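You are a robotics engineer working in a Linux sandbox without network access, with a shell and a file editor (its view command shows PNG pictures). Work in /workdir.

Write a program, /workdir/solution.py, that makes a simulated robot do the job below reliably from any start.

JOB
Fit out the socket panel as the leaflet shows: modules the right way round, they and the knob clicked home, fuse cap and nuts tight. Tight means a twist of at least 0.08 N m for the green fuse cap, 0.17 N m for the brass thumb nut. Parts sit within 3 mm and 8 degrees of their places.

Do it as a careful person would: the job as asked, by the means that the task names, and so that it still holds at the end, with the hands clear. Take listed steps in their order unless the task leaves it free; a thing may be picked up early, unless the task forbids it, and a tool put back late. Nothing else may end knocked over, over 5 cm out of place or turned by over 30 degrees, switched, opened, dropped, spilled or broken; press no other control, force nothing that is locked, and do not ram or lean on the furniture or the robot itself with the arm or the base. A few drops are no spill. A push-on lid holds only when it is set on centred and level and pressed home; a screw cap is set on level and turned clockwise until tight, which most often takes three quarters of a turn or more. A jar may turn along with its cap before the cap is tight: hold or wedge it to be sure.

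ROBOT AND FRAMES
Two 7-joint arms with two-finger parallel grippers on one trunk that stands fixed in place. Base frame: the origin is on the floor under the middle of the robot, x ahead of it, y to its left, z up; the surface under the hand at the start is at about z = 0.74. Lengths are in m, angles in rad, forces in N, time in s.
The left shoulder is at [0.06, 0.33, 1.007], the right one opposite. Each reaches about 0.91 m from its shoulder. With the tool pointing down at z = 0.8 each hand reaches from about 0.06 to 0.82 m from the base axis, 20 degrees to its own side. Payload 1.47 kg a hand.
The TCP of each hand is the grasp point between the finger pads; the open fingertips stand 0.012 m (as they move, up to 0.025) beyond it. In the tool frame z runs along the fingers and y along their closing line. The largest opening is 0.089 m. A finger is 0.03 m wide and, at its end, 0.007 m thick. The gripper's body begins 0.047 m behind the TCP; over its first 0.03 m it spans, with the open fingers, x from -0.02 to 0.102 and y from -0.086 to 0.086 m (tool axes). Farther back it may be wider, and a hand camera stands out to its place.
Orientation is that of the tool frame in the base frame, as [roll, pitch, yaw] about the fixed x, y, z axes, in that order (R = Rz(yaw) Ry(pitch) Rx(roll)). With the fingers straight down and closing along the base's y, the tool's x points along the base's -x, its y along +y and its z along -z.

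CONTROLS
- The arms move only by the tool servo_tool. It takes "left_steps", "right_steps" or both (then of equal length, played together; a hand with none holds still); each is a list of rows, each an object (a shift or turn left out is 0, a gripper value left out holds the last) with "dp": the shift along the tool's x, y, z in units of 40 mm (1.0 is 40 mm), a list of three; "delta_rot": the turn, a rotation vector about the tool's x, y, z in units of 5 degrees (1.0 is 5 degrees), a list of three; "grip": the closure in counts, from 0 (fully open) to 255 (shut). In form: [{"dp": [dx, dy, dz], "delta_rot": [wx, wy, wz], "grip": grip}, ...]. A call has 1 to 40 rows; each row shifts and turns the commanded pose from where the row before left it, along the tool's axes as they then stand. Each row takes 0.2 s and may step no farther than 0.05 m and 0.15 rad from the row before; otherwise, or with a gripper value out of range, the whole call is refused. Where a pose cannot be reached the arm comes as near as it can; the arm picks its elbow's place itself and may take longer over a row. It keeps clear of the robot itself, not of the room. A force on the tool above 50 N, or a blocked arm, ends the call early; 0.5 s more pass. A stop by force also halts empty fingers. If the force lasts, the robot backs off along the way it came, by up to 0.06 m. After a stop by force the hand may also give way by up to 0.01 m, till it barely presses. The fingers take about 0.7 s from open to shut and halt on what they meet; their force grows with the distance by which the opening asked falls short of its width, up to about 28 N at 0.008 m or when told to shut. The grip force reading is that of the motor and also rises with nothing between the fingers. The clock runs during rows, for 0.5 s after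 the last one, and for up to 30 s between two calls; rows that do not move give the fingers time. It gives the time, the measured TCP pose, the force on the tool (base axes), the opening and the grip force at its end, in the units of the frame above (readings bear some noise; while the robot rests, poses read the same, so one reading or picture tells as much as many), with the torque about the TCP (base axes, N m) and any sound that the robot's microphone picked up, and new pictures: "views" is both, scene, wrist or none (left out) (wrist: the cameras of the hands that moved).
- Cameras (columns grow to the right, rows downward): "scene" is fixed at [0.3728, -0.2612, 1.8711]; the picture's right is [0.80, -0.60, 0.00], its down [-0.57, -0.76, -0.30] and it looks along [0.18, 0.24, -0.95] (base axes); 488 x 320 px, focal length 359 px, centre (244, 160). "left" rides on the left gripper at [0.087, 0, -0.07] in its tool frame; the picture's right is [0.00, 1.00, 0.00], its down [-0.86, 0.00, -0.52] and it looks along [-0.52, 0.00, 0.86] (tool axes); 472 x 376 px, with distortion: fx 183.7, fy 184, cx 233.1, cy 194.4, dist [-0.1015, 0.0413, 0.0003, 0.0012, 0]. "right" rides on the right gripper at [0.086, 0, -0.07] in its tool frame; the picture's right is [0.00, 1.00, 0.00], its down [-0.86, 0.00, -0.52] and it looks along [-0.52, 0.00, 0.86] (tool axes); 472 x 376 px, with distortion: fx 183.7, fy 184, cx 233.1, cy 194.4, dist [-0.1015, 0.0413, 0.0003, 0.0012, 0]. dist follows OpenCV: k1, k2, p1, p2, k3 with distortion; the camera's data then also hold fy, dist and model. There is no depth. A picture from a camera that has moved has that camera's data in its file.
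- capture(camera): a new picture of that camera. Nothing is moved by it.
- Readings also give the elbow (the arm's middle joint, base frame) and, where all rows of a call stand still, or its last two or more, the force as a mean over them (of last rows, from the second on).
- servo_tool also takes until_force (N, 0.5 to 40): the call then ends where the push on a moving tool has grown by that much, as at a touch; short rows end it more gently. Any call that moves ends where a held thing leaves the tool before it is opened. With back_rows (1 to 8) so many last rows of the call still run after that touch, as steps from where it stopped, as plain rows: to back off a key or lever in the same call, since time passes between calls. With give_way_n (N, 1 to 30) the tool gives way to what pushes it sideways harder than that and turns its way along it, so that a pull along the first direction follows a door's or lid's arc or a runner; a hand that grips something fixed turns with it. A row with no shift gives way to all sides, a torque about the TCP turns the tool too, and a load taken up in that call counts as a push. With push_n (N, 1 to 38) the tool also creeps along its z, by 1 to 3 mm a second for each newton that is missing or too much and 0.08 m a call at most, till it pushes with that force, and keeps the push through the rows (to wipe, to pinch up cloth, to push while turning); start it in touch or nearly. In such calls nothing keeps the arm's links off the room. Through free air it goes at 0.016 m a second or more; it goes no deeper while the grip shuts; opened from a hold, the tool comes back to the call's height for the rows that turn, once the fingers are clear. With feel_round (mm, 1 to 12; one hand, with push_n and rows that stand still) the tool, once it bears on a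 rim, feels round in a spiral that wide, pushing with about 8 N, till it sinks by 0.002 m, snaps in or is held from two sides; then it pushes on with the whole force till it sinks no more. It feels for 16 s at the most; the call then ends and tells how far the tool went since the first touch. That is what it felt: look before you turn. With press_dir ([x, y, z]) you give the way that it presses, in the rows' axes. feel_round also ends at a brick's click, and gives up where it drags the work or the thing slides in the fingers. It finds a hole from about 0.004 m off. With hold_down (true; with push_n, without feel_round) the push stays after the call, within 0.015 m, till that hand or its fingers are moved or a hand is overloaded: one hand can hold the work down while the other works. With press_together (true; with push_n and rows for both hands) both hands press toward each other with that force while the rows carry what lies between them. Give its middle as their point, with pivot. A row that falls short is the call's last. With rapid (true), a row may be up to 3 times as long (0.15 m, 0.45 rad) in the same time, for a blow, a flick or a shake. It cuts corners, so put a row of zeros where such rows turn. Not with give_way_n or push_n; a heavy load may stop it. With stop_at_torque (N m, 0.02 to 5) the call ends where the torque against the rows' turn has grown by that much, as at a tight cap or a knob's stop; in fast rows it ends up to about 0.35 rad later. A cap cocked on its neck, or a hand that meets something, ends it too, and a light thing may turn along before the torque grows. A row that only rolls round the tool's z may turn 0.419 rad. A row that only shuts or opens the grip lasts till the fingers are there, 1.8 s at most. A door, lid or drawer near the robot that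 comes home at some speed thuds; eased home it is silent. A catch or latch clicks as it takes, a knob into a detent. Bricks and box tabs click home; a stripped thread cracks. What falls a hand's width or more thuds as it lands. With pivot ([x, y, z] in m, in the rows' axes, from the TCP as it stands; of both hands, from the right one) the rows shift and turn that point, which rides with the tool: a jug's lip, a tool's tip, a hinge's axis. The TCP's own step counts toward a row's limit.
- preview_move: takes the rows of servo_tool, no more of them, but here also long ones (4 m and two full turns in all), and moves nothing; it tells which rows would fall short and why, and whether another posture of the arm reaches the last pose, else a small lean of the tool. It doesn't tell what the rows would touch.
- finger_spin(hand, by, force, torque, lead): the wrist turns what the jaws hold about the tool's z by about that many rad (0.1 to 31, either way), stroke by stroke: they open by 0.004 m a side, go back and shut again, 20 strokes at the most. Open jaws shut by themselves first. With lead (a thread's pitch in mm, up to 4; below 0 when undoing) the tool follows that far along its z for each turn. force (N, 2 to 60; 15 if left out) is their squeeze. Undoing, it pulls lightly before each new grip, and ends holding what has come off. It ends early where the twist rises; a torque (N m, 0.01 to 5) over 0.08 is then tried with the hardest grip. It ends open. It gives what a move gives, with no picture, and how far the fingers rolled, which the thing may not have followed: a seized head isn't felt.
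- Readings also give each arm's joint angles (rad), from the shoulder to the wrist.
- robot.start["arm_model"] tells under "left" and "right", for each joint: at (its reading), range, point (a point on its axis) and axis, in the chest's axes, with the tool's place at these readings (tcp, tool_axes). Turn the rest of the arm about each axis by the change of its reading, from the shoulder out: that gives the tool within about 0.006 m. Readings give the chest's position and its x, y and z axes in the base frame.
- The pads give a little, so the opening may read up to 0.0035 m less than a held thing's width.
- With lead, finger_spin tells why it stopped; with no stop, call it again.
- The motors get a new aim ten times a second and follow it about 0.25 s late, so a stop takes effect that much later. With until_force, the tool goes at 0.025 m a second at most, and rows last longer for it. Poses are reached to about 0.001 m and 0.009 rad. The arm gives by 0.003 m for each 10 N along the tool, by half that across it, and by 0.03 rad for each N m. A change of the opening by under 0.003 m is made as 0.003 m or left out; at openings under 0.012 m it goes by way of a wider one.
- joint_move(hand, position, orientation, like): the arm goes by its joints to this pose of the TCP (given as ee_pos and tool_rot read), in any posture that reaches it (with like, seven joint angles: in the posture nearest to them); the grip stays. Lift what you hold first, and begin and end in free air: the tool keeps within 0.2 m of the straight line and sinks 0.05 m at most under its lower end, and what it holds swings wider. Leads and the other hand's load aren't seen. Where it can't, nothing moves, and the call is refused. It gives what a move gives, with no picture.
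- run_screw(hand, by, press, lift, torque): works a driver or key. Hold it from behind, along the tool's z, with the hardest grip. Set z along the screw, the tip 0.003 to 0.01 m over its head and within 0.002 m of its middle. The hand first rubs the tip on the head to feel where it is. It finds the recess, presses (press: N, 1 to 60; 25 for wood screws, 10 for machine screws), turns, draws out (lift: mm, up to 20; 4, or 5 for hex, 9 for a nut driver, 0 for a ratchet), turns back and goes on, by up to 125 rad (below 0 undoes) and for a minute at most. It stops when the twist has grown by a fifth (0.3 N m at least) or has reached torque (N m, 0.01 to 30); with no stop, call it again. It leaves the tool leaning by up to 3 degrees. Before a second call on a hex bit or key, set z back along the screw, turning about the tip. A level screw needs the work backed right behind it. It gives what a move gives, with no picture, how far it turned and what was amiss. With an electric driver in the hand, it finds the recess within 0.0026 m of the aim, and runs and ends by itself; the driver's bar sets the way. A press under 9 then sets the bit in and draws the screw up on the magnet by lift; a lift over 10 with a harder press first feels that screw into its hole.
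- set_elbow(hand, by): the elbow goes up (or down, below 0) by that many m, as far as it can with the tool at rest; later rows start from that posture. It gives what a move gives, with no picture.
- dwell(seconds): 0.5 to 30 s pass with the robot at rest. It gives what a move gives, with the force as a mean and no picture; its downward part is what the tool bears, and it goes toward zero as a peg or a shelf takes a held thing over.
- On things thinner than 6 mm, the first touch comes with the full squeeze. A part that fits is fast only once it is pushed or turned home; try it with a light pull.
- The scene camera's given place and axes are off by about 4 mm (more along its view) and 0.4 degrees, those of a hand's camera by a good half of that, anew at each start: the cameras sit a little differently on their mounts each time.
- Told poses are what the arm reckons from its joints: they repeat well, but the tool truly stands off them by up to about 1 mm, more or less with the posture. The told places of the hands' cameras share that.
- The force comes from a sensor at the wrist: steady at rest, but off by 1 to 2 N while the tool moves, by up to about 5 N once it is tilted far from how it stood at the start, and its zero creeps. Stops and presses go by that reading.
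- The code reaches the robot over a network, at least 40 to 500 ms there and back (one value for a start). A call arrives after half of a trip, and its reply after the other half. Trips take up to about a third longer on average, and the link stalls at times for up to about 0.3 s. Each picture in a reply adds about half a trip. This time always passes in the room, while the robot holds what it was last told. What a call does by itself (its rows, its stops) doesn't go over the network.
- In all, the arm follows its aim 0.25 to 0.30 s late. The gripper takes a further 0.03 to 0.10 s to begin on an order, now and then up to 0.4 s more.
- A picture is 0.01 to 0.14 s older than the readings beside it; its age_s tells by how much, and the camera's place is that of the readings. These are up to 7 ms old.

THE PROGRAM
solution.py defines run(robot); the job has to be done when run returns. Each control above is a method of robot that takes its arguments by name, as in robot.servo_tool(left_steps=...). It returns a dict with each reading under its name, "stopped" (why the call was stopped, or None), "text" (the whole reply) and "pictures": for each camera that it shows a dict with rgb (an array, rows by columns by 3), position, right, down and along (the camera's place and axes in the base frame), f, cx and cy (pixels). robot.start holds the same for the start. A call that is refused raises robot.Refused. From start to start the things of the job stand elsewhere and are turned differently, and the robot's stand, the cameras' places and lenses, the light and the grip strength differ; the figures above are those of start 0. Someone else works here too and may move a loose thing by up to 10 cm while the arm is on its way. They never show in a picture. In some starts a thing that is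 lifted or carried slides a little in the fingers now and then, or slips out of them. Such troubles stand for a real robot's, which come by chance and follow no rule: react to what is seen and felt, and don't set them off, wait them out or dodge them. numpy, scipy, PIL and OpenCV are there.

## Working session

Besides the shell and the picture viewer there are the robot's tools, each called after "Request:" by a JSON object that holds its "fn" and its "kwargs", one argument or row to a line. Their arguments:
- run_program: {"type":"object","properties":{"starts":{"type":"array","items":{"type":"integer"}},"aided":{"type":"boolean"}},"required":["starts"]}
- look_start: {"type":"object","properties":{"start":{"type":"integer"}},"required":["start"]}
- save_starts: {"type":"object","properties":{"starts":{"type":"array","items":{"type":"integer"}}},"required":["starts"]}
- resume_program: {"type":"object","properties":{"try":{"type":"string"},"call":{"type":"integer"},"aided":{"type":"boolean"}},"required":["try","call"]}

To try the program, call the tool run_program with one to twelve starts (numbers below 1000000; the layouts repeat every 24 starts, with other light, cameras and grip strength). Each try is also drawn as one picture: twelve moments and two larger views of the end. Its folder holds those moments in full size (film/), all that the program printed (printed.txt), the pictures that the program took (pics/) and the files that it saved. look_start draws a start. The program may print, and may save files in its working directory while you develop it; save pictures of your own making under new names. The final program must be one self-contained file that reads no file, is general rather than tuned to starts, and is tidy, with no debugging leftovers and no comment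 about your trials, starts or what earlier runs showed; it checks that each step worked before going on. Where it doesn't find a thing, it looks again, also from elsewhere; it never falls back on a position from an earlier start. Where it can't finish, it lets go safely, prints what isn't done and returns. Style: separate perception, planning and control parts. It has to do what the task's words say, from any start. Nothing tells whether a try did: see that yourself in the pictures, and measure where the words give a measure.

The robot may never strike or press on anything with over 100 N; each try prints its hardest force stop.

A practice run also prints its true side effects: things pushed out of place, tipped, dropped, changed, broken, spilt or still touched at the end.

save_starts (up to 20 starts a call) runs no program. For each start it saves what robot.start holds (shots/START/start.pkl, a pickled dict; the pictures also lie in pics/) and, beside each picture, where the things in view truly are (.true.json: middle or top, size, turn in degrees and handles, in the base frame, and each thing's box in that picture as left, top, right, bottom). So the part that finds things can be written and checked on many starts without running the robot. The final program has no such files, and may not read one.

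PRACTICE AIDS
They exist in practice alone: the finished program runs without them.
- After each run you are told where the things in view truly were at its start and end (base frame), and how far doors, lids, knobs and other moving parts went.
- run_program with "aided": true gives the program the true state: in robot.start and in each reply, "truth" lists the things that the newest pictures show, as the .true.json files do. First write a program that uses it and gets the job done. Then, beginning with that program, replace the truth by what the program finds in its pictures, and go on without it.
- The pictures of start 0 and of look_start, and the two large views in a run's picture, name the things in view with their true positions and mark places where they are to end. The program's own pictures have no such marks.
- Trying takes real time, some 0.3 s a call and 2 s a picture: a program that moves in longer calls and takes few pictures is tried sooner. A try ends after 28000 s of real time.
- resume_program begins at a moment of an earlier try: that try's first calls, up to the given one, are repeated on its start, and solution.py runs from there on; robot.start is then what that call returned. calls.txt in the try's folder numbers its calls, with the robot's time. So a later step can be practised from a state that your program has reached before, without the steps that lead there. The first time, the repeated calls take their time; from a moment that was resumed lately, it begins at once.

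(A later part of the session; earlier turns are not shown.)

```bash
cd /workdir && cat src/25_panel.py src/27_parts.py src/29_bench.py
```

```text
class Grid:
    """A level grid over the bench."""

    def __init__(self, cell, low=(0.2, -0.75), high=(1.1, 0.85)):
        self.cell, self.low = cell, np.array(low)
        x, y = np.meshgrid(*(np.arange(a, b, cell) for a, b in zip(low, high)), indexing="ij")
        self.xy = np.dstack([x, y])
        self.shape = x.shape

    def at_height(self, z):
        return np.dstack([self.xy, np.full(self.shape, z)])

    def index(self, points):
        cells = np.rint((points[..., :2] - self.low) / self.cell).astype(int)
        return np.clip(cells[..., 0], 0, self.shape[0] - 1), np.clip(cells[..., 1], 0, self.shape[1] - 1)

    def outline(self, points):
        """The convex outline of the points, in the form that OpenCV draws with shift=4."""
        cells = (points[:, 1::-1] - self.low[::-1]) / self.cell
        return cv2.convexHull(np.rint(cells * 16).astype(np.int32))


def find_slab(views, kind_of_colour, shape, windows, z):
    """The level pose of the long shape whose top, at height z, stands out most by kind_of_colour(colours)."""
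    grid = Grid(3 * MM)
    total, count = np.zeros(grid.shape, np.float32), np.full(grid.shape, 0.3, np.float32)
    for view in views:
        pixels = view.project(grid.at_height(z))
        seen = sample(view.open_area(), pixels) > 0.99
        total += seen * (kind_of_colour(sample(view.colours(), pixels)) - 0.5)
        count += seen
    best = -np.inf, None
    offsets = np.dstack(np.mgrid[-85:86, -85:86]) * grid.cell
    for yaw in np.arange(-35, 35.1, 1.0) * DEG:
        local = offsets @ turn(yaw * EZ)[:2, :2]
        beyond = (np.abs(local) - shape.high[:2]).max(axis=2)
        kernel = (beyond < 0) - 1.0 * ((beyond >= 0) & (beyond < 12 * MM))
        for loop in windows:
            kernel[((local > loop.min(axis=0)[:2]) & (local < loop.max(axis=0)[:2])).all(axis=2)] = -1
        response = cv2.filter2D((total / count).astype(np.float32), -1, kernel.astype(np.float32))
        at = np.unravel_index(response.argmax(), grid.shape)
        if response[at] > best[0]:
            best = response[at], level_pose(*grid.xy[at], 0, yaw)
    return best[1]


def level_spread(shift, yaw, height=1e-5):
    return np.array([shift, shift, height, 1e-5, 1e-5, yaw])


def settle_slab(shape, rough, views):
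    """Fits a long level shape whose pose is known to about 15 mm and 2 degrees."""
    tries = [slide_search(shape, rough.turned(turn(yaw * DEG * EZ), rough.p), views, 16 * MM)
             for yaw in np.arange(-3, 3.1, 0.5)]
    return fit_pose(shape, max(tries, key=lambda t: t[0])[1], views, level_spread(3 * MM, DEG), (3, 2, 2))


def find_panel(views):
    """The panel's pose from views of the whole bench, or None."""
    rough = find_slab(views, lambda c: (c.mean(axis=2) < 0.58) * 1.0, PANEL, (), TABLE_Z + 25 * MM)
    pose = settle_slab(PANEL, rough.shifted(TABLE_Z * EZ), views)
    return pose if edge_match(PANEL, pose, views) > 0.25 else None


def calibrate(views, panel):
    """Finds the error of a hand camera's mount from views of the panel with the hand turned several ways."""
    panel = settle_slab(PANEL, panel, views)
    state = np.r_[np.zeros(6), panel.p[:2], heading(panel.R[:, 0])]

    def apply(x):
        for view in views:
            view.set_mount(x[:6])
        return level_pose(x[6], x[7], TABLE_Z, x[8])

    def misfit(x):
        pose = apply(x)
        rows = [((view.project(pose(points)) - found) * normals).sum(axis=1) * weight
                for view, points, found, normals, weight in matches]
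        return np.concatenate(rows + [x[:3] / (4 * MM), x[3:6] / (0.5 * DEG)])

    for reach in (5, 4, 3, 2, 1.5, 1.5):
        pose, matches = apply(state), []
        for view in views:
            points, pixels, normals, shade = edges_in_view(PANEL, pose, view)
            offset, clear = view.nearest_edges(pixels, normals, shade, reach)
            weight = clear * np.where(shade == 0, 0.4, 1)
            matches.append((view, pose.inverse()(points), pixels + normals * offset[:, None], normals, weight))
        state = least_squares(misfit, state, loss="cauchy", f_scale=reach / 4, x_scale=MM, max_nfev=10).x
    return state[:6], apply(state)



GOOD_MATCH, FAIR_MATCH = 0.32, 0.22


def colour_traits(colours):
    logs = np.log(np.asarray(colours) + 0.03)
    return np.stack([logs[..., 0] - logs[..., 1], logs[..., 2] - logs[..., 1], logs.mean(axis=-1)], axis=-1)


def likeness(kind, colours):
    """How much the colours, from 0 to 1, are those of the kind."""
    own = colour_traits(kind.colour)
    off = colour_traits(colours) - own
    tint = np.linalg.norm(off[..., :2], axis=-1) / (0.06 + 0.25 * np.linalg.norm(own[:2]))
    shade = np.minimum(off[..., 2], 0) / 0.13 if kind.colour == WHITE else off[..., 2] / 0.35
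    return np.exp(-0.5 * (tint ** 2 + shade ** 2))


def likeness_at(kind, view, pixels):
    return likeness(kind, sample(view.colours(evened=kind.colour == WHITE), pixels))


def best_views(point, views, count=3):
    """The views that show the point largest."""
    showing = [view for view in views if view.inside(view.project(point), 12)
               and view.shows(point[None], view.project(point[None]))[0]]
    return sorted(showing, key=lambda view: view.pixel_size(point))[:count]


def sightings(kind, views, grid, floor):
    """The places on the grid, best first, where a patch of the kind's colour and size lies over the floor."""
    points = grid.at_height(floor + 0.7 * kind.size[2])
    total, weights = np.zeros(grid.shape), np.full(grid.shape, 0.02)
    for view in views:
        pixels = view.project(points)
        weight = (sample(view.open_area(), pixels) > 0.99) * (MM / view.pixel_size(points)) ** 2
        total += weight * likeness_at(kind, view, pixels)
        weights += weight
    patches = ndimage.white_tophat(total / weights, size=round(0.07 / grid.cell))
    patches = ndimage.gaussian_filter(patches, kind.size[:2].mean() / 4 / grid.cell)
    peaks = (patches == ndimage.maximum_filter(patches, size=round(0.022 / grid.cell))) & (patches > 0.1)
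    return points[peaks][np.argsort(-patches[peaks])]


def resting(kind, R, centre, floor):
    """The pose of a part that is turned by R and rests on the floor, with its middle over centre."""
    p = centre - R @ kind.body.centre
    return Pose(R, (p[0], p[1], floor - (kind.body.corners @ R[2]).min()))


def rests(kind):
    """The turns that give the kind's plain body all its different looks on a level top."""
    steps = np.arange(0, 180, 10) * DEG
    square = abs(kind.size[0] - kind.size[1]) < MM
    standing = [turn(yaw * EZ) for yaw in (steps[:1] if kind.round else steps[:9] if square else steps)]
    if kind is FUSE_STAND:
        return standing
    return standing + [turn(yaw * EZ) @ turn(np.pi / 2 * EX) for yaw in steps]


def ways_round(kind):
    """The turns about its middle that leave the kind's plain body much the same."""
    if kind in (NUT, FUSE, FUSE_STAND, CAP, KNOB):
        return [np.eye(3)]
    if kind.round:
        return [np.eye(3), turn(np.pi * EX)]
    return [Q for Q in Rotation.create_group("O").as_matrix().round()
            if np.abs(np.abs(Q) @ kind.size - kind.size).max() < 3 * MM]


def colour_match(kind, pose, views):
    """How much, from 0 to 1, the part's upper side has the kind's colour."""
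    points = pose(kind.body.centre + (kind.body.points - kind.body.centre) * 0.75)
    points = points[points[:, 2] >= np.percentile(points[:, 2], 70) - 0.1 * MM]
    values = []
    for view in views:
        pixels = view.project(points)
        values.append(likeness_at(kind, view, pixels[view.shows(points, pixels)]))
    values = np.concatenate(values + [[]])
    return float(values.sum() / (len(values) + 1))


def face_evidence(kind, pose, views):
    """Above 0 where the views show the marks on the part's face, below 0 where they show it without them."""
    xy = np.mgrid[-20:21, -20:21].reshape(2, -1).T
    xy = xy[(np.abs(xy) <= kind.size[:2] / MM / 2 - 2.5).all(axis=1)]
    pattern = sum(shade * np.clip(0.5 + (size / 2 - np.linalg.norm(xy - (x, y), axis=1)) / 2.5, 0, 1)
                  for x, y, size, shade in kind.marks)
    points = pose(np.c_[xy, np.full(len(xy), kind.face)] * MM)
    middle, evidence = points.mean(axis=0), 0.0
    for view in views:
        facing = unit(view.eye - middle) @ pose.R[:, 2]
        pixels = view.project(points)
        shown = view.shows(points, pixels)
        if facing > 0.3 and shown.mean() > 0.8:
            wanted, seen = pattern[shown], sample(view.colours(), pixels[shown])[:, 1]
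            agreement = np.cov(wanted, seen)[0, 1] / wanted.std() / np.hypot(seen.std(), 0.025)
            evidence += (agreement - 0.35) * min(1.0, facing * (1.3 * MM / view.pixel_size(middle)) ** 2)
    return evidence


def outline_misfit(kind, pose, view):
    """By how many pixels one end of a coloured part is blunter or sharper than its shape would show."""
    drawn = view.project(pose(kind.shape.corners))
    spans = [np.arange(low - 3, high + 3, 0.25) for low, high in zip(drawn.min(axis=0), drawn.max(axis=0))]
    pixels = np.dstack(np.meshgrid(*spans))
    seen = pixels[ndimage.binary_opening(likeness_at(kind, view, pixels) > 0.2, iterations=2)]
    if len(seen) == 0:
        return 0.0
    ways = circle(2000, 0, count=32)[:, :2].T
    gaps = np.fft.rfft((seen @ ways).max(axis=0) - (drawn @ ways).max(axis=0)) / 16
    return float(np.linalg.norm(gaps[3:8:2]))


def settle(kind, pose, views, shape=None):
    shape = shape or kind.shape
    return fit_pose(shape, pose, views, level_spread(2 * MM, 5 * DEG), (2.5, 1.5, 1.2))


def orient(part):
    """Decides from the part's views which way round it is."""
    kind, floor = part.kind, part.pose(part.kind.body.corners)[:, 2].min()
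    views = best_views(part.centre, part.views, 8)
    options = []
    for Q in ways_round(kind):
        pose = settle(kind, resting(kind, part.pose.R @ Q, part.centre, floor), views[:3])
        if kind.marks:
            evidence = face_evidence(kind, pose, views) + 0.02 * pose.R[2, 2]
        else:
            evidence = -sum(outline_misfit(kind, pose, view) * (0.8 * MM / view.pixel_size(part.centre)) ** 2
                            for view in views[:3]) / 3
        options.append((evidence, pose))
    options.sort(key=lambda option: -option[0])
    part.pose = options[0][1]
    lead = options[0][0] - options[1][0] if len(options) > 1 else np.inf
    part.sure = lead > 0.2 and (options[0][0] > 0.2 or not kind.marks)


def part_match(kind, pose, views):
    return edge_match(kind.body, pose, views) * np.sqrt(colour_match(kind, pose, views))


def examine(kind, place, views, floor):
    """The part of this kind that best explains what the views show at the place."""
    near = best_views(place, views)
    if not near:
        return None
    tries = [slide_search(kind.body, resting(kind, R, place, floor), near, 9 * MM, 1.5 * MM) for R in rests(kind)]
    tries.sort(key=lambda t: -t[0])
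    poses = [settle(kind, pose, near, kind.body) for _, pose in tries[:4]]
    matches = [part_match(kind, pose, near) for pose in poses]
    return Part(kind, poses[int(np.argmax(matches))], max(matches), views=list(views))


def find_plate(kind, views, floors):
    """The plate of this kind, lying on one of the floors, or None."""
    rough = find_slab(views, lambda c: likeness(kind, c), kind.shape, kind.windows, floors[0] + kind.size[2])
    near = best_views(rough.p + floors[0] * EZ, views, 5)
    poses = [settle_slab(kind.shape, rough.shifted(floor * EZ).turned(turn(yaw * EZ), rough.p), near)
             for floor in floors for yaw in (0, np.pi)]
    matches = [edge_match(kind.shape, pose, near) for pose in poses]
    return Part(kind, poses[int(np.argmax(matches))], max(matches), True) if max(matches) > 0.33 else None


def find_again(part, view):
    """Fits the part anew, near where it was; tells whether the view shows it there."""
    kind = part.kind
    if kind in PLATES:
        pose = settle_slab(kind.shape, part.pose, [view])
        there = edge_match(kind.shape, pose, [view]) > 0.4
    else:
        turns = (0,) if kind.round and part.upright else (-12, -6, 0, 6, 12)
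        tries = [slide_search(kind.body, part.pose.turned(turn(yaw * DEG * EZ), part.centre), [view], 20 * MM, 1.2 * MM)
                 for yaw in turns]
        pose = settle(kind, max(tries, key=lambda t: t[0])[1], [view])
        there = edge_match(kind.body, pose, [view]) > 0.42 and colour_match(kind, pose, [view]) > 0.08
        if kind.round and part.upright:
            pose = Pose(part.pose.R, pose.p)
    if there:
        part.pose = pose
        part.views.append(view)
    return there


def find_held(kind, expected, view):
    """The pose of a held part, which may have slid along the pads or turned between them, and its match."""
    axes, middle = view.tool.R, expected(kind.body.centre)

    def fitted(start, shifts, turns):
        start = slide_search(kind.shape, start, [view], 8 * MM, MM, axes[:, :1].T)[1]
        pose = fit_pose(kind.shape, start, [view], np.r_[np.multiply(shifts, MM), np.multiply(turns, DEG)], axes=axes)
        return pose, edge_match(kind.shape, pose, [view])

    if kind in PLATES:
        return fitted(expected, (2, 0.4, 0.5), (0.4, 2, 0.4))
    pose, match = fitted(expected, (2, 0.3, 0.01), (0.01, 0.01, 0.01))
    tilted = max((fitted(expected.turned(turn(tilt * DEG * axes[:, 1]), middle), (2, 0.3, 0.01), (0.01, 2, 0.01))
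                  for tilt in (-15, -10, -5, 5, 10, 15)), key=lambda found: found[1])
    if tilted[1] > match + 0.08 and angle_between(tilted[0].R[:, 2], pose.R[:, 2]) > 4 * DEG:
        return tilted
    aside = axes[:, 0] @ (pose(kind.body.centre) - middle)
    if aside > 2.5 * MM:  # a part that has slid toward the fingertips shows in the same place
        sight = unit(middle - view.eye)
        pose = pose.shifted(-aside * sight / (sight @ axes[:, 0]))
    return pose, match


def clutter_heights(views, known, grid):
    """How high things reach that are neither the bench top nor among the known shapes."""
    masks = []
    for view in views:
        traits = colour_traits(cv2.GaussianBlur(view.colours(), (0, 0), 1))
        edges = np.sqrt((view.slope_u ** 2 + view.slope_v ** 2).mean(axis=2)) > 5 * view.noise
        mask = np.uint8((np.linalg.norm(traits[..., :2], axis=2) > 0.13) | (traits[..., 2] < -0.8) | edges)
        explained = np.zeros_like(mask)
        for shape, pose in known:
            for solid in shape.solids:
                outline = cv2.convexHull(np.rint(view.project(pose(solid.corners))).astype(np.int32))
                cv2.fillConvexPoly(explained, outline, 1)
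        mask[cv2.dilate(explained, np.ones((7, 7), np.uint8)) > 0] = 0
        masks.append(cv2.morphologyEx(mask, cv2.MORPH_CLOSE, np.ones((13, 13), np.uint8)).astype(np.float32))
    heights, step = np.full(grid.shape, TABLE_Z), 12 * MM
    solid = np.ones(grid.shape, bool)
    for level in range(16):
        points = grid.at_height(TABLE_Z + (level + 0.5) * step)[solid]
        seen, covered = np.zeros(len(points)), np.zeros(len(points))
        for view, mask in zip(views, masks):
            pixels = view.project(points)
            shown = (sample(view.open_area(), pixels) > 0.99) * (MM / view.pixel_size(points)) ** 2
            seen += shown
            covered += shown * sample(mask, pixels)
        solid[solid] = (covered >= 0.75 * seen) & ((seen > 0) | (level > 0))
        heights[solid] += step
        if not solid.any():
            break
    return np.where(solid, 1.05, heights)


# The free part of the bench top, in the panel's frame: a wall bounds it on the right.
BENCH_LOW, BENCH_HIGH = np.array([-0.32, -0.595]), np.array([0.48, 0.6])
MAP = Grid(2 * MM, (0.1, -0.85), (1.15, 0.95))


class Bench:
    """What is known of the bench: the panel with what is fitted to it, the loose parts, and the rest."""

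    def __init__(self, panel):
        self.panel = panel
        self.fitted, self.loose, self.fixtures = [], [], []
        self.rack = None
        far, left, _ = np.moveaxis(panel.inverse()(MAP.at_height(TABLE_Z)), -1, 0)
        self.on_bench = far > BENCH_LOW[0]
        self.leaflet_area = (far > 0.27) & (np.abs(left) < 0.31)
        self.walls = np.where(left < BENCH_LOW[1], 2.0, TABLE_Z)
        self._set_clutter(TABLE_Z + 0.06 + 0.05 * (left > 0.45))

    def _set_clutter(self, heights):
        """The leaflet leans back, so behind its foot the clutter rises as a ramp."""
        behind = np.logical_or.accumulate(self.leaflet_area & (heights > TABLE_Z + MM), axis=0)
        ramp = TABLE_Z + 0.01 + 2.7 * MAP.cell * behind.cumsum(axis=0)
        self.clutter = np.where(behind, ramp, np.where(self.on_bench, heights, TABLE_Z)).astype(np.float32)

    def assembly(self):
        """The shapes of the panel and of what is fitted to it, with their poses in the panel's frame."""
        return [(PANEL, Pose()), (PANEL_FITTINGS, Pose())] + [(kind.shape, pose) for kind, pose in self.fitted]

    def shapes(self, without=None):
        return ([(shape, self.panel * pose) for shape, pose in self.assembly()] + self.fixtures
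                + [(part.kind.shape, part.pose) for part in self.loose if part is not without])

    def heights(self, without=None):
        """The height of all known things over each cell of the map."""
        heights = self.walls.astype(np.float32)
        tops = [pose(solid.corners) for shape, pose in self.shapes(without) for solid in shape.solids]
        for corners in sorted(tops, key=lambda c: c[:, 2].max()):
            cv2.fillConvexPoly(heights, MAP.outline(corners), float(corners[:, 2].max()), shift=4)
        return heights

    def of_kind(self, kind):
        return [part for part in self.loose if part.kind is kind]

    def find_parts(self, wanted, views):
        """Adds what the views show of the wanted parts, which map each kind to its number."""
        grid = Grid(2.5 * MM, self.panel.p[:2] + BENCH_LOW, self.panel.p[:2] + BENCH_HIGH)
        heights, found = self.heights(), []
        for kind, count in wanted.items():
            if kind in PLATES:
                found.append(find_plate(kind, views, (TABLE_Z + RACK.high[2], TABLE_Z)))
                continue
            places = [place for place in sightings(kind, views, grid, TABLE_Z)
                      if heights[MAP.index(place)] < place[2] and self._may_hold_part(place)]
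            found += [examine(kind, place, views, TABLE_Z) for place in places[:14 + 5 * count]]
        for part in sorted((part for part in found if part), key=lambda part: -part.match):
            apart = all(np.linalg.norm(part.centre - other.centre) > 18 * MM for other in self.loose)
            if part.match > FAIR_MATCH and apart and len(self.of_kind(part.kind)) < wanted[part.kind]:
                if part.kind not in PLATES:
                    orient(part)
                if part.match > GOOD_MATCH or (part.sure and part.kind.marks):
                    self.loose.append(part)

    def _may_hold_part(self, place):
        far, left, _ = self.panel.inverse()(place)
        return far < 0.3 or abs(left) > 0.2

    def find_surroundings(self, views):
        """Places the rack under the narrow plate and maps whatever else stands on the bench."""
        for plate in self.of_kind(NARROW_PLATE):
            self.rack = level_pose(*plate.pose.p[:2], TABLE_Z, heading(plate.pose.R[:, 0]))
            self.fixtures.append((RACK, self.rack))
        coarse = Grid(4 * MM, MAP.low, MAP.xy[-1, -1] + MM)
        heights = ndimage.grey_opening(clutter_heights(views, self.shapes(), coarse), size=3)
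        self._set_clutter(heights[coarse.index(MAP.xy)])

    def locate_panel(self, view, near, radius, hidden_by):
        """The panel's pose as one close view shows it around a point, which is given in the panel's frame."""
        shape = Shape.joined(self.assembly()[:1] + self.assembly()[2:], near, radius)
        return fit_pose(shape, self.panel, [view], level_spread(1.5 * MM, 0.3 * DEG), hidden_by=hidden_by)
```

```bash
cd /workdir && cat src/30_plan.py
```

```text
# ======================================================================================================
# Planning
# ======================================================================================================

SIDES = ("left", "right")
SHOULDERS = {"left": np.array([0.06, 0.33, 1.007]), "right": np.array([0.06, -0.33, 1.007])}
RELAY_COST = 1.0  # the cost of putting a part down and taking it up again; all costs are in this unit
HOVER = 0.045


def hand_turn(yaw, lean):
    """The tool's axes with its camera on the side yaw and the fingers leaning by lean toward that side."""
    cy, sy, cl, sl = np.cos(yaw), np.sin(yaw), np.cos(lean), np.sin(lean)
    return np.array([[cy * cl, sy, cy * sl], [sy * cl, -cy, sy * sl], [sl, 0, -cl]])


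def yaw_of(pose):
    return heading(pose.R[:, 1]) + np.pi / 2


def lean_of(pose):
    return angle_between(pose.R[:, 2], -EZ)


def azimuth(side, point):
    return heading(point - SHOULDERS[side])


def twist(side, pose):
    """About how far the last joint stands from the middle of its range."""
    return wrap(yaw_of(pose) - azimuth(side, pose.p))


def strain(side, pose):
    """Near 0 for a pose that the arm takes with ease, over 1 for one at its limits."""
    offset = pose.p - 0.247 * pose.R[:, 2] - SHOULDERS[side]  # of the wrist
    along = offset @ pose.R[:, 2]
    across = np.sqrt(max(offset @ offset - along ** 2, 0))
    stretch, twisted = np.hypot(along, across - 0.076), abs(twist(side, pose))
    lean = lean_of(pose)
    beyond = max(stretch - 0.627, 0.5 * (0.29 - across), 0.3 * (0.25 - offset[0]),
                 0.1 * (twisted - 160 * DEG + 0.5 * lean), 0.1 * (lean - twisted) * (lean > 55 * DEG), 0)
    return (beyond / 0.012) ** 2 + 0.1 * (twisted / np.pi) ** 2 + 0.05 * (stretch / 0.63) ** 6 + max(0.4 - across, 0)


class Room:
    """The heights that a hand has to keep above while it deals with one part, and the poses that have failed."""

    def __init__(self, bench, without=None, failed=()):
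        self.failed = list(failed)
        known, clutter = bench.heights(without), bench.clutter.copy()
        for part in bench.loose:
            cv2.fillConvexPoly(clutter, MAP.outline(part.centre + (part.corners - part.centre) * 1.8), TABLE_Z, shift=4)
        self.panel, self.rack = bench.panel, bench.rack
        self.tight = self._widened(np.maximum(known, clutter), 2 * MM)
        self.roomy = self._widened(self.tight, 6 * MM)
        self.wide = self._widened(self.roomy, 6 * MM)
        self._space = None

    @staticmethod
    def _widened(heights, by):
        size = 2 * round(by / MAP.cell) + 1
        return cv2.dilate(heights, cv2.getStructuringElement(cv2.MORPH_ELLIPSE, (size, size)))

    @staticmethod
    def depth(heights, points):
        """How far the points reach under the heights; below 0 where they are clear."""
        return float((heights[MAP.index(points)] - points[:, 2]).max())

    def effort(self, side, pose):
        """The strain of coming down to the pose, and more where a pose like it has failed."""
        failures = sum(np.linalg.norm(other.p - pose.p) < 0.03
                       and np.linalg.norm(turn_vector(other.R.T @ pose.R)) < 20 * DEG for other in self.failed)
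        return max(strain(side, pose), strain(side, pose.shifted(HOVER * EZ))) + 0.6 * failures

    def crowding(self, pose, opening, load=None):
        """Near 0 where the hand and the points of its load are well clear, over 1 where they would touch."""
        fingers, body = pose(finger_points(opening)), pose(HAND_BODY)
        touching = max(self.depth(self.tight, fingers), self.depth(self.roomy, body) + 2 * MM)
        if load is not None:
            touching = max(touching, self.depth(self.tight, pose(load)) - 1.5 * MM)
        near = max(self.depth(self.roomy, fingers), self.depth(self.wide, body) + 10 * MM)
        return 2 * np.sqrt(max(touching, 0) / MM) + 0.3 * np.clip(near / (5 * MM), 0, 1)

    def headroom(self, pose, opening, load=None):
        """How much higher the hand has to be to travel safely."""
        points = np.vstack([finger_points(opening), HAND_BODY] + ([] if load is None else [load]))
        points = pose(points)
        return max(self.depth(self.roomy, points), TABLE_Z + 0.026 - points[:, 2].min()) + 0.018

    def free_spots(self):
        """Places on the bench in front of the panel that both arms reach, with their costs, best first."""
        if self._space is None:
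            self._space = ndimage.distance_transform_edt(self.tight < TABLE_Z + MM) * MAP.cell
        spots = [np.array([self.panel.p[0] - back, y, TABLE_Z])
                 for back in (0.13, 0.16, 0.19, 0.22) for y in np.arange(-0.16, 0.161, 0.04)]
        costs = [(max(0.075 - self._space[MAP.index(spot)], 0) / 0.03) ** 2
                 + np.linalg.norm(spot - (self.panel.p[0] - 0.16, 0, TABLE_Z)) for spot in spots]
        return sorted(zip(costs, spots), key=lambda entry: entry[0])


class Chain:
    """The joints of an arm, as the robot describes them at its start."""

    def __init__(self, start, side, tool):
        model = start["arm_model"][side]
        chest = Pose(np.transpose(start["chest axes"]), start["chest position"])
        self.side, self.tool = side, tool
        self.points, self.axes = chest(model["point"]), unit(model["axis"]) @ chest.R.T
        self.zero = np.array(model["at"])
        self.low, self.high = np.transpose(model["range"]) + [[0.12], [-0.12]]
        self.low[5] = -35 * DEG  # bent back any farther, the hand comes near the forearm

    def follow(self, joints):
        """The tool's pose at these joint angles, and its rates of shift and turn with each of them."""
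        link, points, axes = Pose(), [], []
        for point, axis, angle in zip(self.points, self.axes, joints - self.zero):
            points.append(link(point))
            axes.append(link.R @ axis)
            link = link * Pose().turned(turn(angle * axis), point)
        tool = link * self.tool
        return tool, np.hstack([np.cross(axes, tool.p - np.array(points)), axes]).T

    def settle(self, pose, joints, wanted, weights):
        """The joint angles for the pose that lie nearest to the wanted ones, and how badly they do."""
        scale = np.array([300, 300, 300, 100, 100, 100])

        def misfit(q):
            tool = self.follow(q)[0]
            return np.r_[scale * np.r_[tool.p - pose.p, turn_vector(tool.R @ pose.R.T)], weights * (q - wanted)]

        found = least_squares(misfit, np.clip(joints, self.low, self.high), bounds=(self.low, self.high),
                              jac=lambda q: np.vstack([scale[:, None] * self.follow(q)[1], np.diag(weights)]),
                              ftol=1e-4, max_nfev=60)
        return found.x, found.cost

    def posture(self, pose, near=None):
        """The joint angles for the pose with the elbow straight up and the wrist's joints far from their ends."""
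        sense = -self.axes[0, 2]
        guess = np.array([-sense * azimuth(self.side, pose.p), 0.5, 0, 1.8, 0, 1, sense * twist(self.side, pose)])
        guesses = [guess + bend * np.eye(7)[4] for bend in (0, -1.2, 1.2)] if near is None else [near]
        weights = np.array([0.01, 0.01, 1, 0.01, 0.35, 0.01, 0.12])
        return min((self.settle(pose, q, np.zeros(7), weights) for q in guesses), key=lambda found: found[1])[0]


def plan_route(chain, joints, start, goal, room, opening, load=None):
    """A way from start to goal: how far to rise first, and the poses and postures to swing through then.

    The last of these poses lies straight over the goal.
    """
    heights = np.array([0, 0.012, 0.025, 0.04, 0.06, 0.09, 0.13])
    final = chain.posture(goal)
    firsts = [chain.settle(start.shifted(h * EZ), joints, joints, np.full(7, 0.3))[0] for h in heights]
    lasts = [chain.posture(goal.shifted(h * EZ), final) for h in heights]

    def shortfall(a, b):
        steps = np.linspace(a, b, int(np.abs(b - a).max() / (6 * DEG) + np.abs(b - a)[:4].max() / (3 * DEG)) + 2)
        return max(0.0, *(room.headroom(chain.follow(q)[0], opening, load) for q in steps))

    best = np.inf, None
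    for i, j in sorted(np.ndindex(len(heights), len(heights)), key=lambda ij: heights[list(ij)].sum()):
        if heights[i] + heights[j] >= best[0]:
            break
        cost = heights[i] + heights[j] + 50 * shortfall(firsts[i], lasts[j])
        if cost < best[0]:
            best = cost, (heights[i], [(goal.shifted(heights[j] * EZ), lasts[j])])
    if best[0] > 0.3:
        middle = Pose(hand_turn(0, 0), (0.47, 0.5 * SHOULDERS[chain.side][1], 1.0))
        over = chain.posture(middle)
        cost = 0.3 + 50 * (shortfall(firsts[-2], over) + shortfall(over, lasts[-2]))
        if cost < best[0]:
            best = cost, (heights[-2], [(middle, over), (goal.shifted(heights[-2] * EZ), lasts[-2])])
    return best[1] if best[0] < 1 else None


def plan_look(point, direction, distance, camera, room, sides=SIDES):
    """An arm and a pose from which its camera sees the point, as nearly as may be from the direction."""
    options = []
    for yaw in np.arange(24) * 15 * DEG:
        for lean in np.array([-15, 0, 15, 30, 45, 60]) * DEG:
            R = hand_turn(yaw, lean)
            for aim in (-0.35, 0, 0.2):
                sight = R @ camera.R @ unit((0, aim, 1))
                miss = 3 * angle_between(-sight, direction) ** 2 + 0.2 * abs(aim)
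                for farther in (1, 1.25, 1.6) if miss < 4 else ():
                    pose = Pose(R, point - sight * distance * farther - R @ camera.p)
                    options += [(miss + farther + strain(side, pose), side, pose) for side in sides]
    best = np.inf, None, None
    for cost, side, pose in sorted(options, key=lambda option: option[0]):
        if cost >= best[0]:
            break
        cost += 100 * max(room.headroom(pose, FULL_OPENING), 0)
        if cost < best[0]:
            best = cost, side, pose
    return best[1:]


@dataclass(eq=False)
class Grasp:
    """A way to take a part; hold is the tool's pose in the part's frame."""
    side: str
    hold: Pose
    width: float
    opening: float
    cost: float
    askew: bool = False


@dataclass(eq=False)
class Move:
    """A grasp and the pose that the part is to be brought to: in its seat, or else on the bench."""
    grasp: Grasp
    end: Pose
    cost: float
    seats: bool


def pinch(middle, yaw, lean, low, contact, width):
    """The tool's pose with the pads on a part at the height contact and their lowest corner at low."""
    R, slope, depth = hand_turn(yaw, lean), max(np.tan(abs(lean)), 1e-6), contact - low
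    cover = min(depth / slope, 30 * MM / np.cos(lean) - depth * slope) - depth * slope
    way = 1 if lean >= 0 else -1
    corner = np.r_[middle[:2] - way * cover / 2 * np.array([np.cos(yaw), np.sin(yaw)]), low]
    return Pose(R, corner - R @ (-way * 15 * MM, 0, fingertip(width)))


def pinches(part, leans, grip_height, slides, askew):
    """Yields tool poses on the part, each with the width between the pads, a cost and whether it is askew."""
    kind, corners = part.kind, part.pose(part.kind.body.corners)
    foot, top = corners[:, 2].min(), corners[:, 2].max()
    low = foot + grip_height if grip_height else max(foot + 1.5 * MM, top - 20 * MM)
    on_its_side = kind.round and abs(part.pose.R[2, 2]) < 0.5
    contact = part.centre[2] if on_its_side else low + 0.65 * (top - low)
    base = heading(part.pose.R[:, 2] if abs(part.pose.R[2, 2]) < 0.5 else part.pose.R[:, 0])
    for step in range(24):
        yaw, off = base + step * 15 * DEG, min(step % 6, -step % 6) if on_its_side or not kind.round else 0
        width = np.ptp(corners @ hand_turn(yaw, 0)[:, 1])
        if (askew or not off) and width < 0.07:
            for lean in leans:
                for slide in slides:
                    middle = part.centre + slide * hand_turn(yaw, 0)[:, 0]
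                    cost = 0.6 * lean ** 2 + 10 * abs(slide) + (0.5 + 0.15 * off if off else 0)
                    yield pinch(middle, yaw, lean, low, contact, width), width, cost, bool(off)


def rib_pinches(plate):
    """Tool poses on the rib between the two middle windows of the wide plate."""
    for yaw in heading(plate.pose.R[:, 0]) + np.array([0, np.pi]):
        for lean in np.array([0, 10, 20, 30]) * DEG:
            pose = pinch(plate.centre, yaw, lean, plate.pose.p[2] + MM, plate.centre[2] + 2 * MM, 13 * MM)
            yield pose, 13 * MM, 0.6 * lean ** 2, False


def rate_grasps(part, candidates, room):
    """The candidates as grasps of either arm, best first."""
    grasps, back = [], part.pose.inverse()
    for pose, width, cost, askew in candidates:
        efforts = {side: room.effort(side, pose) for side in SIDES}
        if min(efforts.values()) > 4:
            continue
        closed = room.crowding(pose, width)
        crowding, opening = min((max(closed, room.crowding(pose, width + 2 * gap)) + extra, width + 2 * gap)
                                for gap, extra in ((7 * MM, 0), (4.5 * MM, 0.1), (2.5 * MM, 0.35)))
        grasps += [Grasp(side, back * pose, width, opening, cost + crowding + efforts[side], askew) for side in SIDES]
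    return sorted(grasps, key=lambda grasp: grasp.cost)


def plan_seating(part, seat, room):
    """The best move that takes the part straight to its seat, or None."""
    kind, target = part.kind, room.panel * seat.pose
    if part.upright:
        leans = {FUSE: (0, 10, 20, 30, 40), NARROW_PLATE: (0, 8, 15), WIDE_PLATE: (0, 8, 15)}.get(kind, (0,))
        slides = (0, -12, 12) if kind in PLATES else (0,) if kind.round else (0, -5, 5)
        candidates = pinches(part, np.array(leans) * DEG, kind.grip_height * MM,
                             np.array(slides) * MM, False)
    elif kind is FUSE:
        candidates = pinches(part, [-25 * DEG], 0.8 * MM, (-12 * MM, 12 * MM), False)
    else:
        return None
    ends = [target * level_pose(0, 0, 0, yaw) for yaw in np.arange(24 if kind.round else 1) * 15 * DEG]
    best = None
    for grasp in rate_grasps(part, candidates, room):
        if best and grasp.cost >= best.cost:
            break
        for end in ends:
            pose = end * grasp.hold
            cost = grasp.cost + room.effort(grasp.side, pose)
            if lean_of(pose) < 70 * DEG and (best is None or cost < best.cost):
                cost += room.crowding(pose, grasp.width + 6 * MM)
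                if best is None or cost < best.cost:
                    best = Move(grasp, end, cost, True)
    return best


def turned_up(part, grasp):
    """Whether a quarter turn about the closing line, camera upward, brings the part's top nearer to up."""
    top = part.pose.R[:, 2]
    camera_side = turn(yaw_of(part.pose * grasp.hold) * EZ)[:, 0]
    return top @ camera_side > 0.9 or top[2] < -0.9


def plan_setting_down(kind, grasp, lean, room, count):
    """Costs and poses, best first, in which the hand can set its part down while it leans by lean."""
    load, options, spots = grasp.hold.inverse()(kind.skin), [], room.free_spots()[:count]
    if kind in PLATES and room.rack:
        spots.append((0, room.rack((-4 * MM, 0, RACK.high[2]))))
    for spot_cost, spot in spots:
        for yaw in heading(room.panel.R[:, 0]) + np.arange(24) * 15 * DEG:
            R = hand_turn(yaw, lean) @ grasp.hold.R.T
            if kind in PLATES and R[:, 0] @ room.panel.R[:, 0] < 0.99:
                continue
            end = resting(kind, R, spot, spot[2])
            pose = end * grasp.hold
            cost = spot_cost + room.effort(grasp.side, pose)
            if cost < 3:
                options.append((cost + room.crowding(pose, grasp.width + 10 * MM, load), end))
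    return sorted(options, key=lambda option: option[0])


def standing_up_grasps(part, room):
    candidates = pinches(part, np.array([-25, -18]) * DEG, 1.5 * MM, np.array([0, 3, 6, 9]) * MM, False)
    return [grasp for grasp in rate_grasps(part, candidates, room) if turned_up(part, grasp)
            and (part.pose.R[2, 2] < -0.9 or grasp.hold(finger_points(grasp.width))[:, 2].min() > 3 * MM)]


def cost_to_go(part, seat, room):
    """About what it will cost to bring the part to its seat."""
    move = plan_seating(part, seat, room)
    costs = [move.cost if move else np.inf]
    if not part.upright and part.kind is not FUSE:
        costs += [RELAY_COST + grasp.cost for grasp in standing_up_grasps(part, room)[:1]]
    return min(costs + [5.0])


def plan_move(part, seat, room):
    """The next move for the part: to its seat, or to the bench in front of the panel on the way there."""
    best = plan_seating(part, seat, room)
    if best and (best.cost < RELAY_COST or (part.kind is FUSE and part.upright)):
        return best
    kind = part.kind
    if kind in PLATES:
        candidates = rib_pinches(part) if kind is WIDE_PLATE else pinches(
            part, np.array([15, 25, 35]) * DEG, MM, np.array([0, -20, 20]) * MM, False)
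    else:
        candidates = pinches(part, np.arange(0, 51, 10) * DEG, 0, np.array([0, -5, 5]) * MM, True)
    ways = [(grasp, 0) for grasp in rate_grasps(part, candidates, room)[:3]]
    if not part.upright and kind is not FUSE:
        ways = [(grasp, np.pi / 2) for grasp in standing_up_grasps(part, room)[:3]] + ways
    for grasp, tip in ways:
        lean = np.arcsin(np.clip((part.pose * grasp.hold).R[2, 0], -1, 1)) + tip
        least = grasp.cost + RELAY_COST + (0 if tip or part.upright else RELAY_COST)
        for cost, end in plan_setting_down(kind, grasp, lean, room, 12 if kind in PLATES else 5)[:20]:
            if best and least + cost > best.cost - 0.45:
                break
            cost += grasp.cost + RELAY_COST + cost_to_go(Part(kind, end), seat, room)
            if best is None or cost < best.cost:
                best = Move(grasp, end, cost, False)
    return best
```

```bash
cd /workdir && cat src/40_control.py dev.py build.sh ed.py lg.sh res.py
```

```text
# ======================================================================================================
# Control
# ======================================================================================================

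STILL = {"dp": [0, 0, 0]}


class Mishap(Exception):
    """Something has not gone as planned; the step may be tried again."""


class Arm:
    """One arm. aim is the pose that it has been asked for, pose the one that it reads."""

    def __init__(self, robot, side):
        self.robot, self.side = robot, side
        self.mount, self.camera = np.zeros(6), None
        self.parked, self.heard = False, ""
        self._read(robot.start)
        self.aim = self.pose
        self.chain = Chain(robot.start, side, self.pose)
        self.start_view = self._view(robot.start)

    def _read(self, reply):
        angles, place = reply[self.side + "_tool_rot"], reply[self.side + "_ee_pos"]
        self.pose = Pose(Rotation.from_euler("xyz", angles).as_matrix(), place)
        self.joints = np.array(reply[self.side + "_joint angles"])
        self.opening = reply[self.side + "_gripper_width"]
        self.force = np.array(reply[self.side + "_ft_force"])
        self.torque = np.array(reply[self.side + "_ft_torque"])
        self.heard += " " + str(reply.get("heard", ""))
        self.stopped, self.text = reply["stopped"], reply["text"]
        self.parked = False
        if self.stopped:
            self.aim = self.pose

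    def _view(self, reply):
        view = View(reply["pictures"][self.side], self.mount, self.pose, self.opening)
        self.camera = self.pose.inverse() * view.pose
        return view

    def _stop(self):
        return Mishap(f"the {self.side} arm was {self.stopped.split(';')[0]}")

    def look(self):
        return self._view(self.robot.capture(camera=self.side))

    def rows(self, rows, **options):
        """Plays the rows; tells whether they ran to their end."""
        for first in range(0, len(rows), 40):
            self._read(self.robot.servo_tool(**{self.side + "_steps": rows[first:first + 40]}, **options))
            if self.stopped:
                return False
        return True

    def go(self, goal, step=0.04, rest=0, **options):
        """Moves straight to the goal; tells whether it came there without a stop."""
        change = self.aim.inverse() * goal
        turning = turn_vector(change.R)
        count = int(max(np.linalg.norm(change.p) / step, np.linalg.norm(turning) / 0.13)) + 1
        rows = [{"dp": (turn(-k * turning / count) @ change.p / count / 0.04).tolist(),
                 "delta_rot": (turning / count / (5 * DEG)).tolist()} for k in range(count)]
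        self.aim = goal
        return self.rows(rows + [STILL] * rest, **options)

    def move(self, goal, **options):
        if not self.go(goal, **options):
            raise self._stop()

    def rise(self, by=HOVER):
        self.move(self.aim.shifted(by * EZ), step=0.02)

    def _joint_move(self, pose, joints, splits=2):
        """One move by the joints; where the robot refuses it, it is made in two halves."""
        try:
            self.aim = pose
            self._read(self.robot.joint_move(hand=self.side, position=pose.p.tolist(), like=joints.tolist(),
                                             orientation=Rotation.from_matrix(pose.R).as_euler("xyz").tolist()))
        except self.robot.Refused as refusal:
            self.aim = self.pose
            if not splits:
                raise Mishap(f"the {self.side} arm refused a move: {refusal}") from None
            halfway = (self.joints + joints) / 2
            self._joint_move(self.chain.follow(halfway)[0], halfway, splits - 1)
            if not self.stopped:
                self._joint_move(pose, joints, splits - 1)

    def swing(self, goal, joints):
        """Goes to the goal by the joints, to end in this posture. If something is in the way, it goes back."""
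        before = self.pose, self.joints
        self._joint_move(goal, joints)
        if self.stopped:
            stop = self._stop()
            if "left the tool" not in self.stopped:
                self._joint_move(*before)
            raise stop

    def trim(self, goal, shift=1.3 * MM, angle=0.7 * DEG, tries=2):
        """Takes out what the arm stands off the goal."""
        def off_by(most_shift, most_angle):
            return (np.linalg.norm((self.pose.p - goal.p) * (1, 1, 0.5)) > most_shift
                    or np.linalg.norm(turn_vector(self.pose.R.T @ goal.R)) > most_angle)

        for _ in range(tries):
            if off_by(shift, angle):
                self.aim = self.pose
                self.move(goal, rest=1)
        if off_by(4 * MM, 3 * DEG):
            self.aim = self.pose
            raise Mishap(f"the {self.side} arm falls short of its goal")

    def feel_down(self, goal, force=4, step=4 * MM):
        """Goes to the goal unless it touches something first; tells whether it did touch."""
        if self.go(goal, step=step, until_force=force):
            return False
        if "force" not in self.stopped:
            raise self._stop()
        return True

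    def _push(self, seconds, **options):
        down = self.pose.R.T @ -EZ
        self.rows([STILL] * round(seconds / 0.2), press_dir=down.round(4).tolist(), **options)
        self.aim = self.pose

    def feel_in(self, force, radius):
        """Feels round on a rim until the held part sinks in."""
        self._push(1, push_n=force, feel_round=radius)

    def press(self, force, seconds):
        """Presses down, giving way to all sides."""
        self._push(seconds, push_n=force, give_way_n=min(force, 2))

    def set_opening(self, opening):
        self.rows([{"grip": closure(opening)}])

    def spin(self, angle, lead, torque):
        """Screws the held part on; gives how far the fingers have rolled and whether the twist has risen."""
        reply = self.robot.finger_spin(hand=self.side, by=angle, lead=lead, torque=torque)
        self._read(reply)
        self.aim = self.pose
        return abs(float(reply.get("fingers rolled", 0))), "rose to the torque" in self.text


def closure(opening):
    return int(np.clip(round(255 * (1 - opening / FULL_OPENING)), 0, 255))


# ---------------- development hooks ----------------
DEV=dict(go_on=True)
import time as _time, pickle as _pickle, traceback as _tb, builtins as _bi
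np.set_printoptions(precision=1,suppress=True,linewidth=200)
_L=open('log.txt','w');_S=dict(n=0,clock=0,truth=[],views=0,t0=_time.time(),elbow=9,job=None)
def log(*a): _bi.print('[%d %.0fs]'%(_S['n'],_S['clock']),*a,file=_L,flush=True)
def print(*a):
    log('PRINT',*a)
    if not a[0].startswith('Trying'): _bi.print('[%d]'%_S['n'],*a)
    else: _S['retries']=_S.get('retries',0)+1
def fp(q): return '(%.1f %.1f %.1f tw%.0f ln%.0f)'%(*(q.p*1000),yaw_of(q)/DEG,np.arcsin(np.clip(q.R[2,0],-1,1))/DEG)
def dp(a,b): return 'd%s r%s'%((a.p-b.p)*1000,(turn_vector(a.R@b.R.T)/DEG).round(2).tolist())
class _Robot:
    def __init__(s,r): s._r=r;s.start=r.start;s.Refused=r.Refused
    def __getattr__(s,name):
        def call(**k):
            try: o=getattr(s._r,name)(**k)
            except s.Refused as e:
                log('REFUSED',name,e,np.degrees(k.get('like',[])).round());raise
            if name=='joint_move' and np.abs(np.array(o[k['hand']+'_joint angles'])-k['like']).max()>.15: log('POSTURE-DIFF',np.degrees(k['like']).round())
            _S['n']+=1;_S['clock']=o.get('clock',_S['clock'])
            if o.get('truth'): _S['truth']=o['truth']
            if 'right_elbow' in o and o['right_elbow'][0]>.12: _S['elbow']=min(_S['elbow'],o['right_elbow'][1])
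            side=k.get('hand') or k.get('camera') or ('left' if 'left_steps' in k else 'right')
            ex=[l for l in o['text'].split('\n') if l and not l.startswith(('left_','right_','chest','clock','left joints','right joints','hardest','stops so far'))];ex=[l.split('; the commanded')[0].replace('the force on the tool changed by as much as was asked','TOUCH').replace('it sank and bears again, or is held from two sides','SANK').replace('tool went since the first touch','went') for l in ex]
            if name!='capture':
                log('   ',name[:5],side[0],len(k.get(side+'_steps',[])),{a:b for a,b in k.items() if 'steps' not in a and a not in('hand','like','orientation','position')} or '','p',np.array(o[side+'_ee_pos'])*1000,'F',np.array(o[side+'_ft_force']),'w%.1f'%(o[side+'_gripper_width']*1000),'q',np.round(np.degrees(o[side+'_joint angles'])).astype(int),ex or '')
            return o
        return call
def _wrap(owner,name,after=None,before=None):
    f=owner[name] if isinstance(owner,dict) else getattr(owner,name)
    def g(*a,**k):
        c=before(*a,**k) if before else None
        r=f(*a,**k)
        if after: after(r,c,*a,**k)
        return r
    if isinstance(owner,dict): owner[name]=g
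    else: setattr(owner,name,g)
def _true(c):
    T=[t for t in _S['truth'] if np.linalg.norm(np.array(t['centre'])-c)<.02]
    if not T: return ''
    t=min(T,key=lambda t:np.linalg.norm(np.array(t['centre'])-c));return 'TRUE-err %s yaw %s tilt %s foot %s'%((c-t['centre'])*1000,t['yaw'],t['tilt'],t['foot_top_z'][0])
def _save(r,c,arm):
    r.id=_S['views'];_S['views']+=1;job=_S['job'];log('  view',r.id,arm.side)
    _pickle.dump(dict(pic=dict(rgb=r.image.astype(np.uint8),position=r.told.p,right=r.told.R[:,0],down=r.told.R[:,1],along=r.told.R[:,2],f=r.focal[0],fy=r.focal[1],cx=r.middle[0]+.5,cy=r.middle[1]+.5,dist=r.dist),p=r.tool.p,R=r.tool.R,w=r.opening,mount=arm.mount,cam=arm.side,truth=_S['truth'],
        panel=job.bench and (job.bench.panel.R,job.bench.panel.p),loose=job.bench and [(p.kind.name,p.pose.R,p.pose.p) for p in job.bench.loose],done=len(job.done)),open('v%03d.pkl'%r.id,'wb'))
_wrap(Arm,'look',_save)
_wrap(Job,'__init__',lambda r,c,s,robot:_S.update(job=s))
_wrap(Job,'fill',before=lambda s,seat:log('=====',seat,'real %.0f'%(_time.time()-_S['t0'])))
_wrap(Job,'survey',lambda r,c,s:log('SURVEY',s.bench.panel.p*1000,[(a.mount[:3]*1000,a.mount[3:]/DEG) for a in s.arms.values()],len(s.bench.loose),[(p.kind.name,'%.2f'%p.match+('' if p.sure else 'u')+('' if p.upright else 'L'),int(p.centre[0]*100),int(p.centre[1]*100)) for p in s.bench.loose]))
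_wrap(Job,'search',lambda r,c,s,kind,near:log('SEARCHED',kind.name,[('%.2f'%p.match,p.centre*1000) for p in s.bench.of_kind(kind)]))
G=globals()
_wrap(G,'plan_move',lambda m,c,part,*a:m and log('PLAN',m.grasp.side,fp(part.pose*m.grasp.hold),'w%.0f/%.0f'%(m.grasp.width*1000,m.grasp.opening*1000),'askew' if m.grasp.askew else '','->',fp(m.end*m.grasp.hold),'SEATS' if m.seats else 'relay','%.2f'%m.cost))
_wrap(G,'find_again',lambda r,c,part,view:log('AGAIN',r,'%.2f/%.2f'%(edge_match(part.kind.body,part.pose,[view]),colour_match(part.kind,part.pose,[view])),dp(part.pose,c),_true(part.pose(part.kind.shape.centre))),lambda part,view:part.pose)
_wrap(G,'orient',lambda r,c,part:_S['job'].bench and part in _S['job'].bench.loose and log('ORIENT',part.sure,part.pose.R[:,2],part.pose.R[:,0]))
_wrap(G,'find_held',lambda r,c,kind,e,view:log('HELD %.2f'%r[1],'tool d',view.tool.R.T@(r[0](kind.body.centre)-e(kind.body.centre))*1000,'r',view.tool.R.T@turn_vector(r[0].R@e.R.T)/DEG,_true(r[0](kind.shape.centre))))
_wrap(Bench,'locate_panel',lambda r,c,s,view,near,*a:log('PANEL',(r(near)-s.panel(near))*1000,'%.2f'%(turn_vector(r.R@s.panel.R.T)[2]/DEG)))
_wrap(Arm,'trim',lambda r,c,s,goal,*a,**k:log('TRIM',c,'->',dp(s.pose,goal)),lambda s,goal,*a,**k:dp(s.pose,goal))
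_wrap(Job,'offer',lambda r,c,s,part,grasp,*a:log('OFFERED',dp(s.arms[grasp.side].pose,r)))
import io as _io,zlib as _z,base64 as _b64
_NAMED={k:v for k,v in G.items() if isinstance(v,(Kind,Shape))};_NAMED.update({'seat%d'%i:s for i,s in enumerate(LEAFLET)});_NAMED['standbody']=FUSE_STAND.body
_IDS={id(v):k for k,v in _NAMED.items()}
class _P(_pickle.Pickler):
    def persistent_id(s,o):
        if id(o) in _IDS: return _IDS[id(o)]
        if isinstance(o,_Robot): return 'robot'
        if isinstance(o,View): return 'view'
        if isinstance(o,type) and G.get(o.__name__) is o: return 'class:'+o.__name__
class _U(_pickle.Unpickler):
    def persistent_load(s,k): return s.robot if k=='robot' else None if k=='view' else G[k[6:]] if k.startswith('class:') else _NAMED[k]
def _keep(job):
    f=_io.BytesIO();_P(f,2).dump(job);open('state%02d_%d.bin'%(len(job.done),_S['n']),'wb').write(_z.compress(f.getvalue()))
_fill=Job.fill
def _fill2(s,seat):
    if seat in s.done: return
    try: _keep(s)
    except Exception as e: log('keep failed',repr(e))
    try: _fill(s,seat)
    except GivenUp as e:
        if not DEV.get('go_on'): raise
        print('SKIP',e);_S['skips']=_S.get('skips',0)+1
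        if _S['skips']>1: raise
        try: s.recover()
        except Exception as e: print('recover failed',e)
Job.fill=_fill2
_run=run
def _resume(blob,n):
    def init(s,robot):
        u=_U(_io.BytesIO(_z.decompress(_b64.b64decode(blob))));u.robot=robot;s.__dict__.update(u.load().__dict__);_S.update(job=s,n=n)
        for p in s.bench.loose: p.views=[]
    Job.__init__=init;Job.survey=lambda s:None
def run(robot):
    try: _run(_Robot(robot))
    except Exception: print(_tb.format_exc()[-900:])
    _bi.print('done',len(_S['job'].done),'calls',_S['n'],'views',_S['views'],'clock',_S['clock'],'real %.0f'%(_time.time()-_S['t0']),'elbow y',_S['elbow'],'retries',_S.get('retries'))
#!/bin/sh
cd /workdir; cat src/*.py > sol.py; cp sol.py solution.py
[ "$1" = dev ] && cat dev.py >> solution.py
exit 0
def sub(f,a,b,n=1):
    f='src/'+f if not f.startswith(('src','dev')) else f
    s=open(f).read();assert s.count(a)>=1,(f,a);open(f,'w').write(s.replace(a,b,n))
def cut(f,a,b,new):
    f='src/'+f if not f.startswith(('src','dev')) else f
    s=open(f).read();i=s.index(a);j=s.index(b,i) if b else len(s);open(f,'w').write(s[:i]+new+s[j:])
#!/bin/bash
# lg.sh run [from to] : condensed log
awk -v a=${2:-0} -v b=${3:-99999} '{n=substr($1,2)+0} n>=a && n<=b' runs/$1/log.txt | sed "s/stopped in row \([0-9]*\) ([a-z]* hand)/row\1/; s/.press_dir.: \[[^]]*\], //; s/  */ /g; s/\[ /[/g; s/TRUE-err/T/; s/.hardest press[^']*., //; s/.stops so far[^']*.,* *//; s/servo //; s/^\[\([0-9]*\) [0-9]*s\]/\1/; s/'//g; s/until_force/uf/; s/give_way_n/gw/" | if [ -z "$Q" ]; then sed "s/ q \[[^]]*\]//"; else cat; fi | if [ -z "$ALL" ]; then grep -v "TRIM\|^[0-9]* [lr] [0-9]* p .*w[0-9.]* *$\|^[0-9]* joint . 0 p .*w[0-9.]* *$"; else cat; fi
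# res.py RUN k : builds a dev solution that resumes before seat k
import sys,glob,base64,os
os.system('./build.sh dev')
f=sorted(glob.glob('runs/%s/state%02d_*.bin'%(sys.argv[1],int(sys.argv[2]))))[0];n=int(f.split('_')[-1][:-4])
open('solution.py','a').write('\n_resume(%r,%d)\n'%(base64.b64encode(open(f,'rb').read()).decode(),n)+''.join(a+'\n' for a in sys.argv[3:]))
print('resume try',sys.argv[1],'call',n,os.path.getsize('solution.py'))
```

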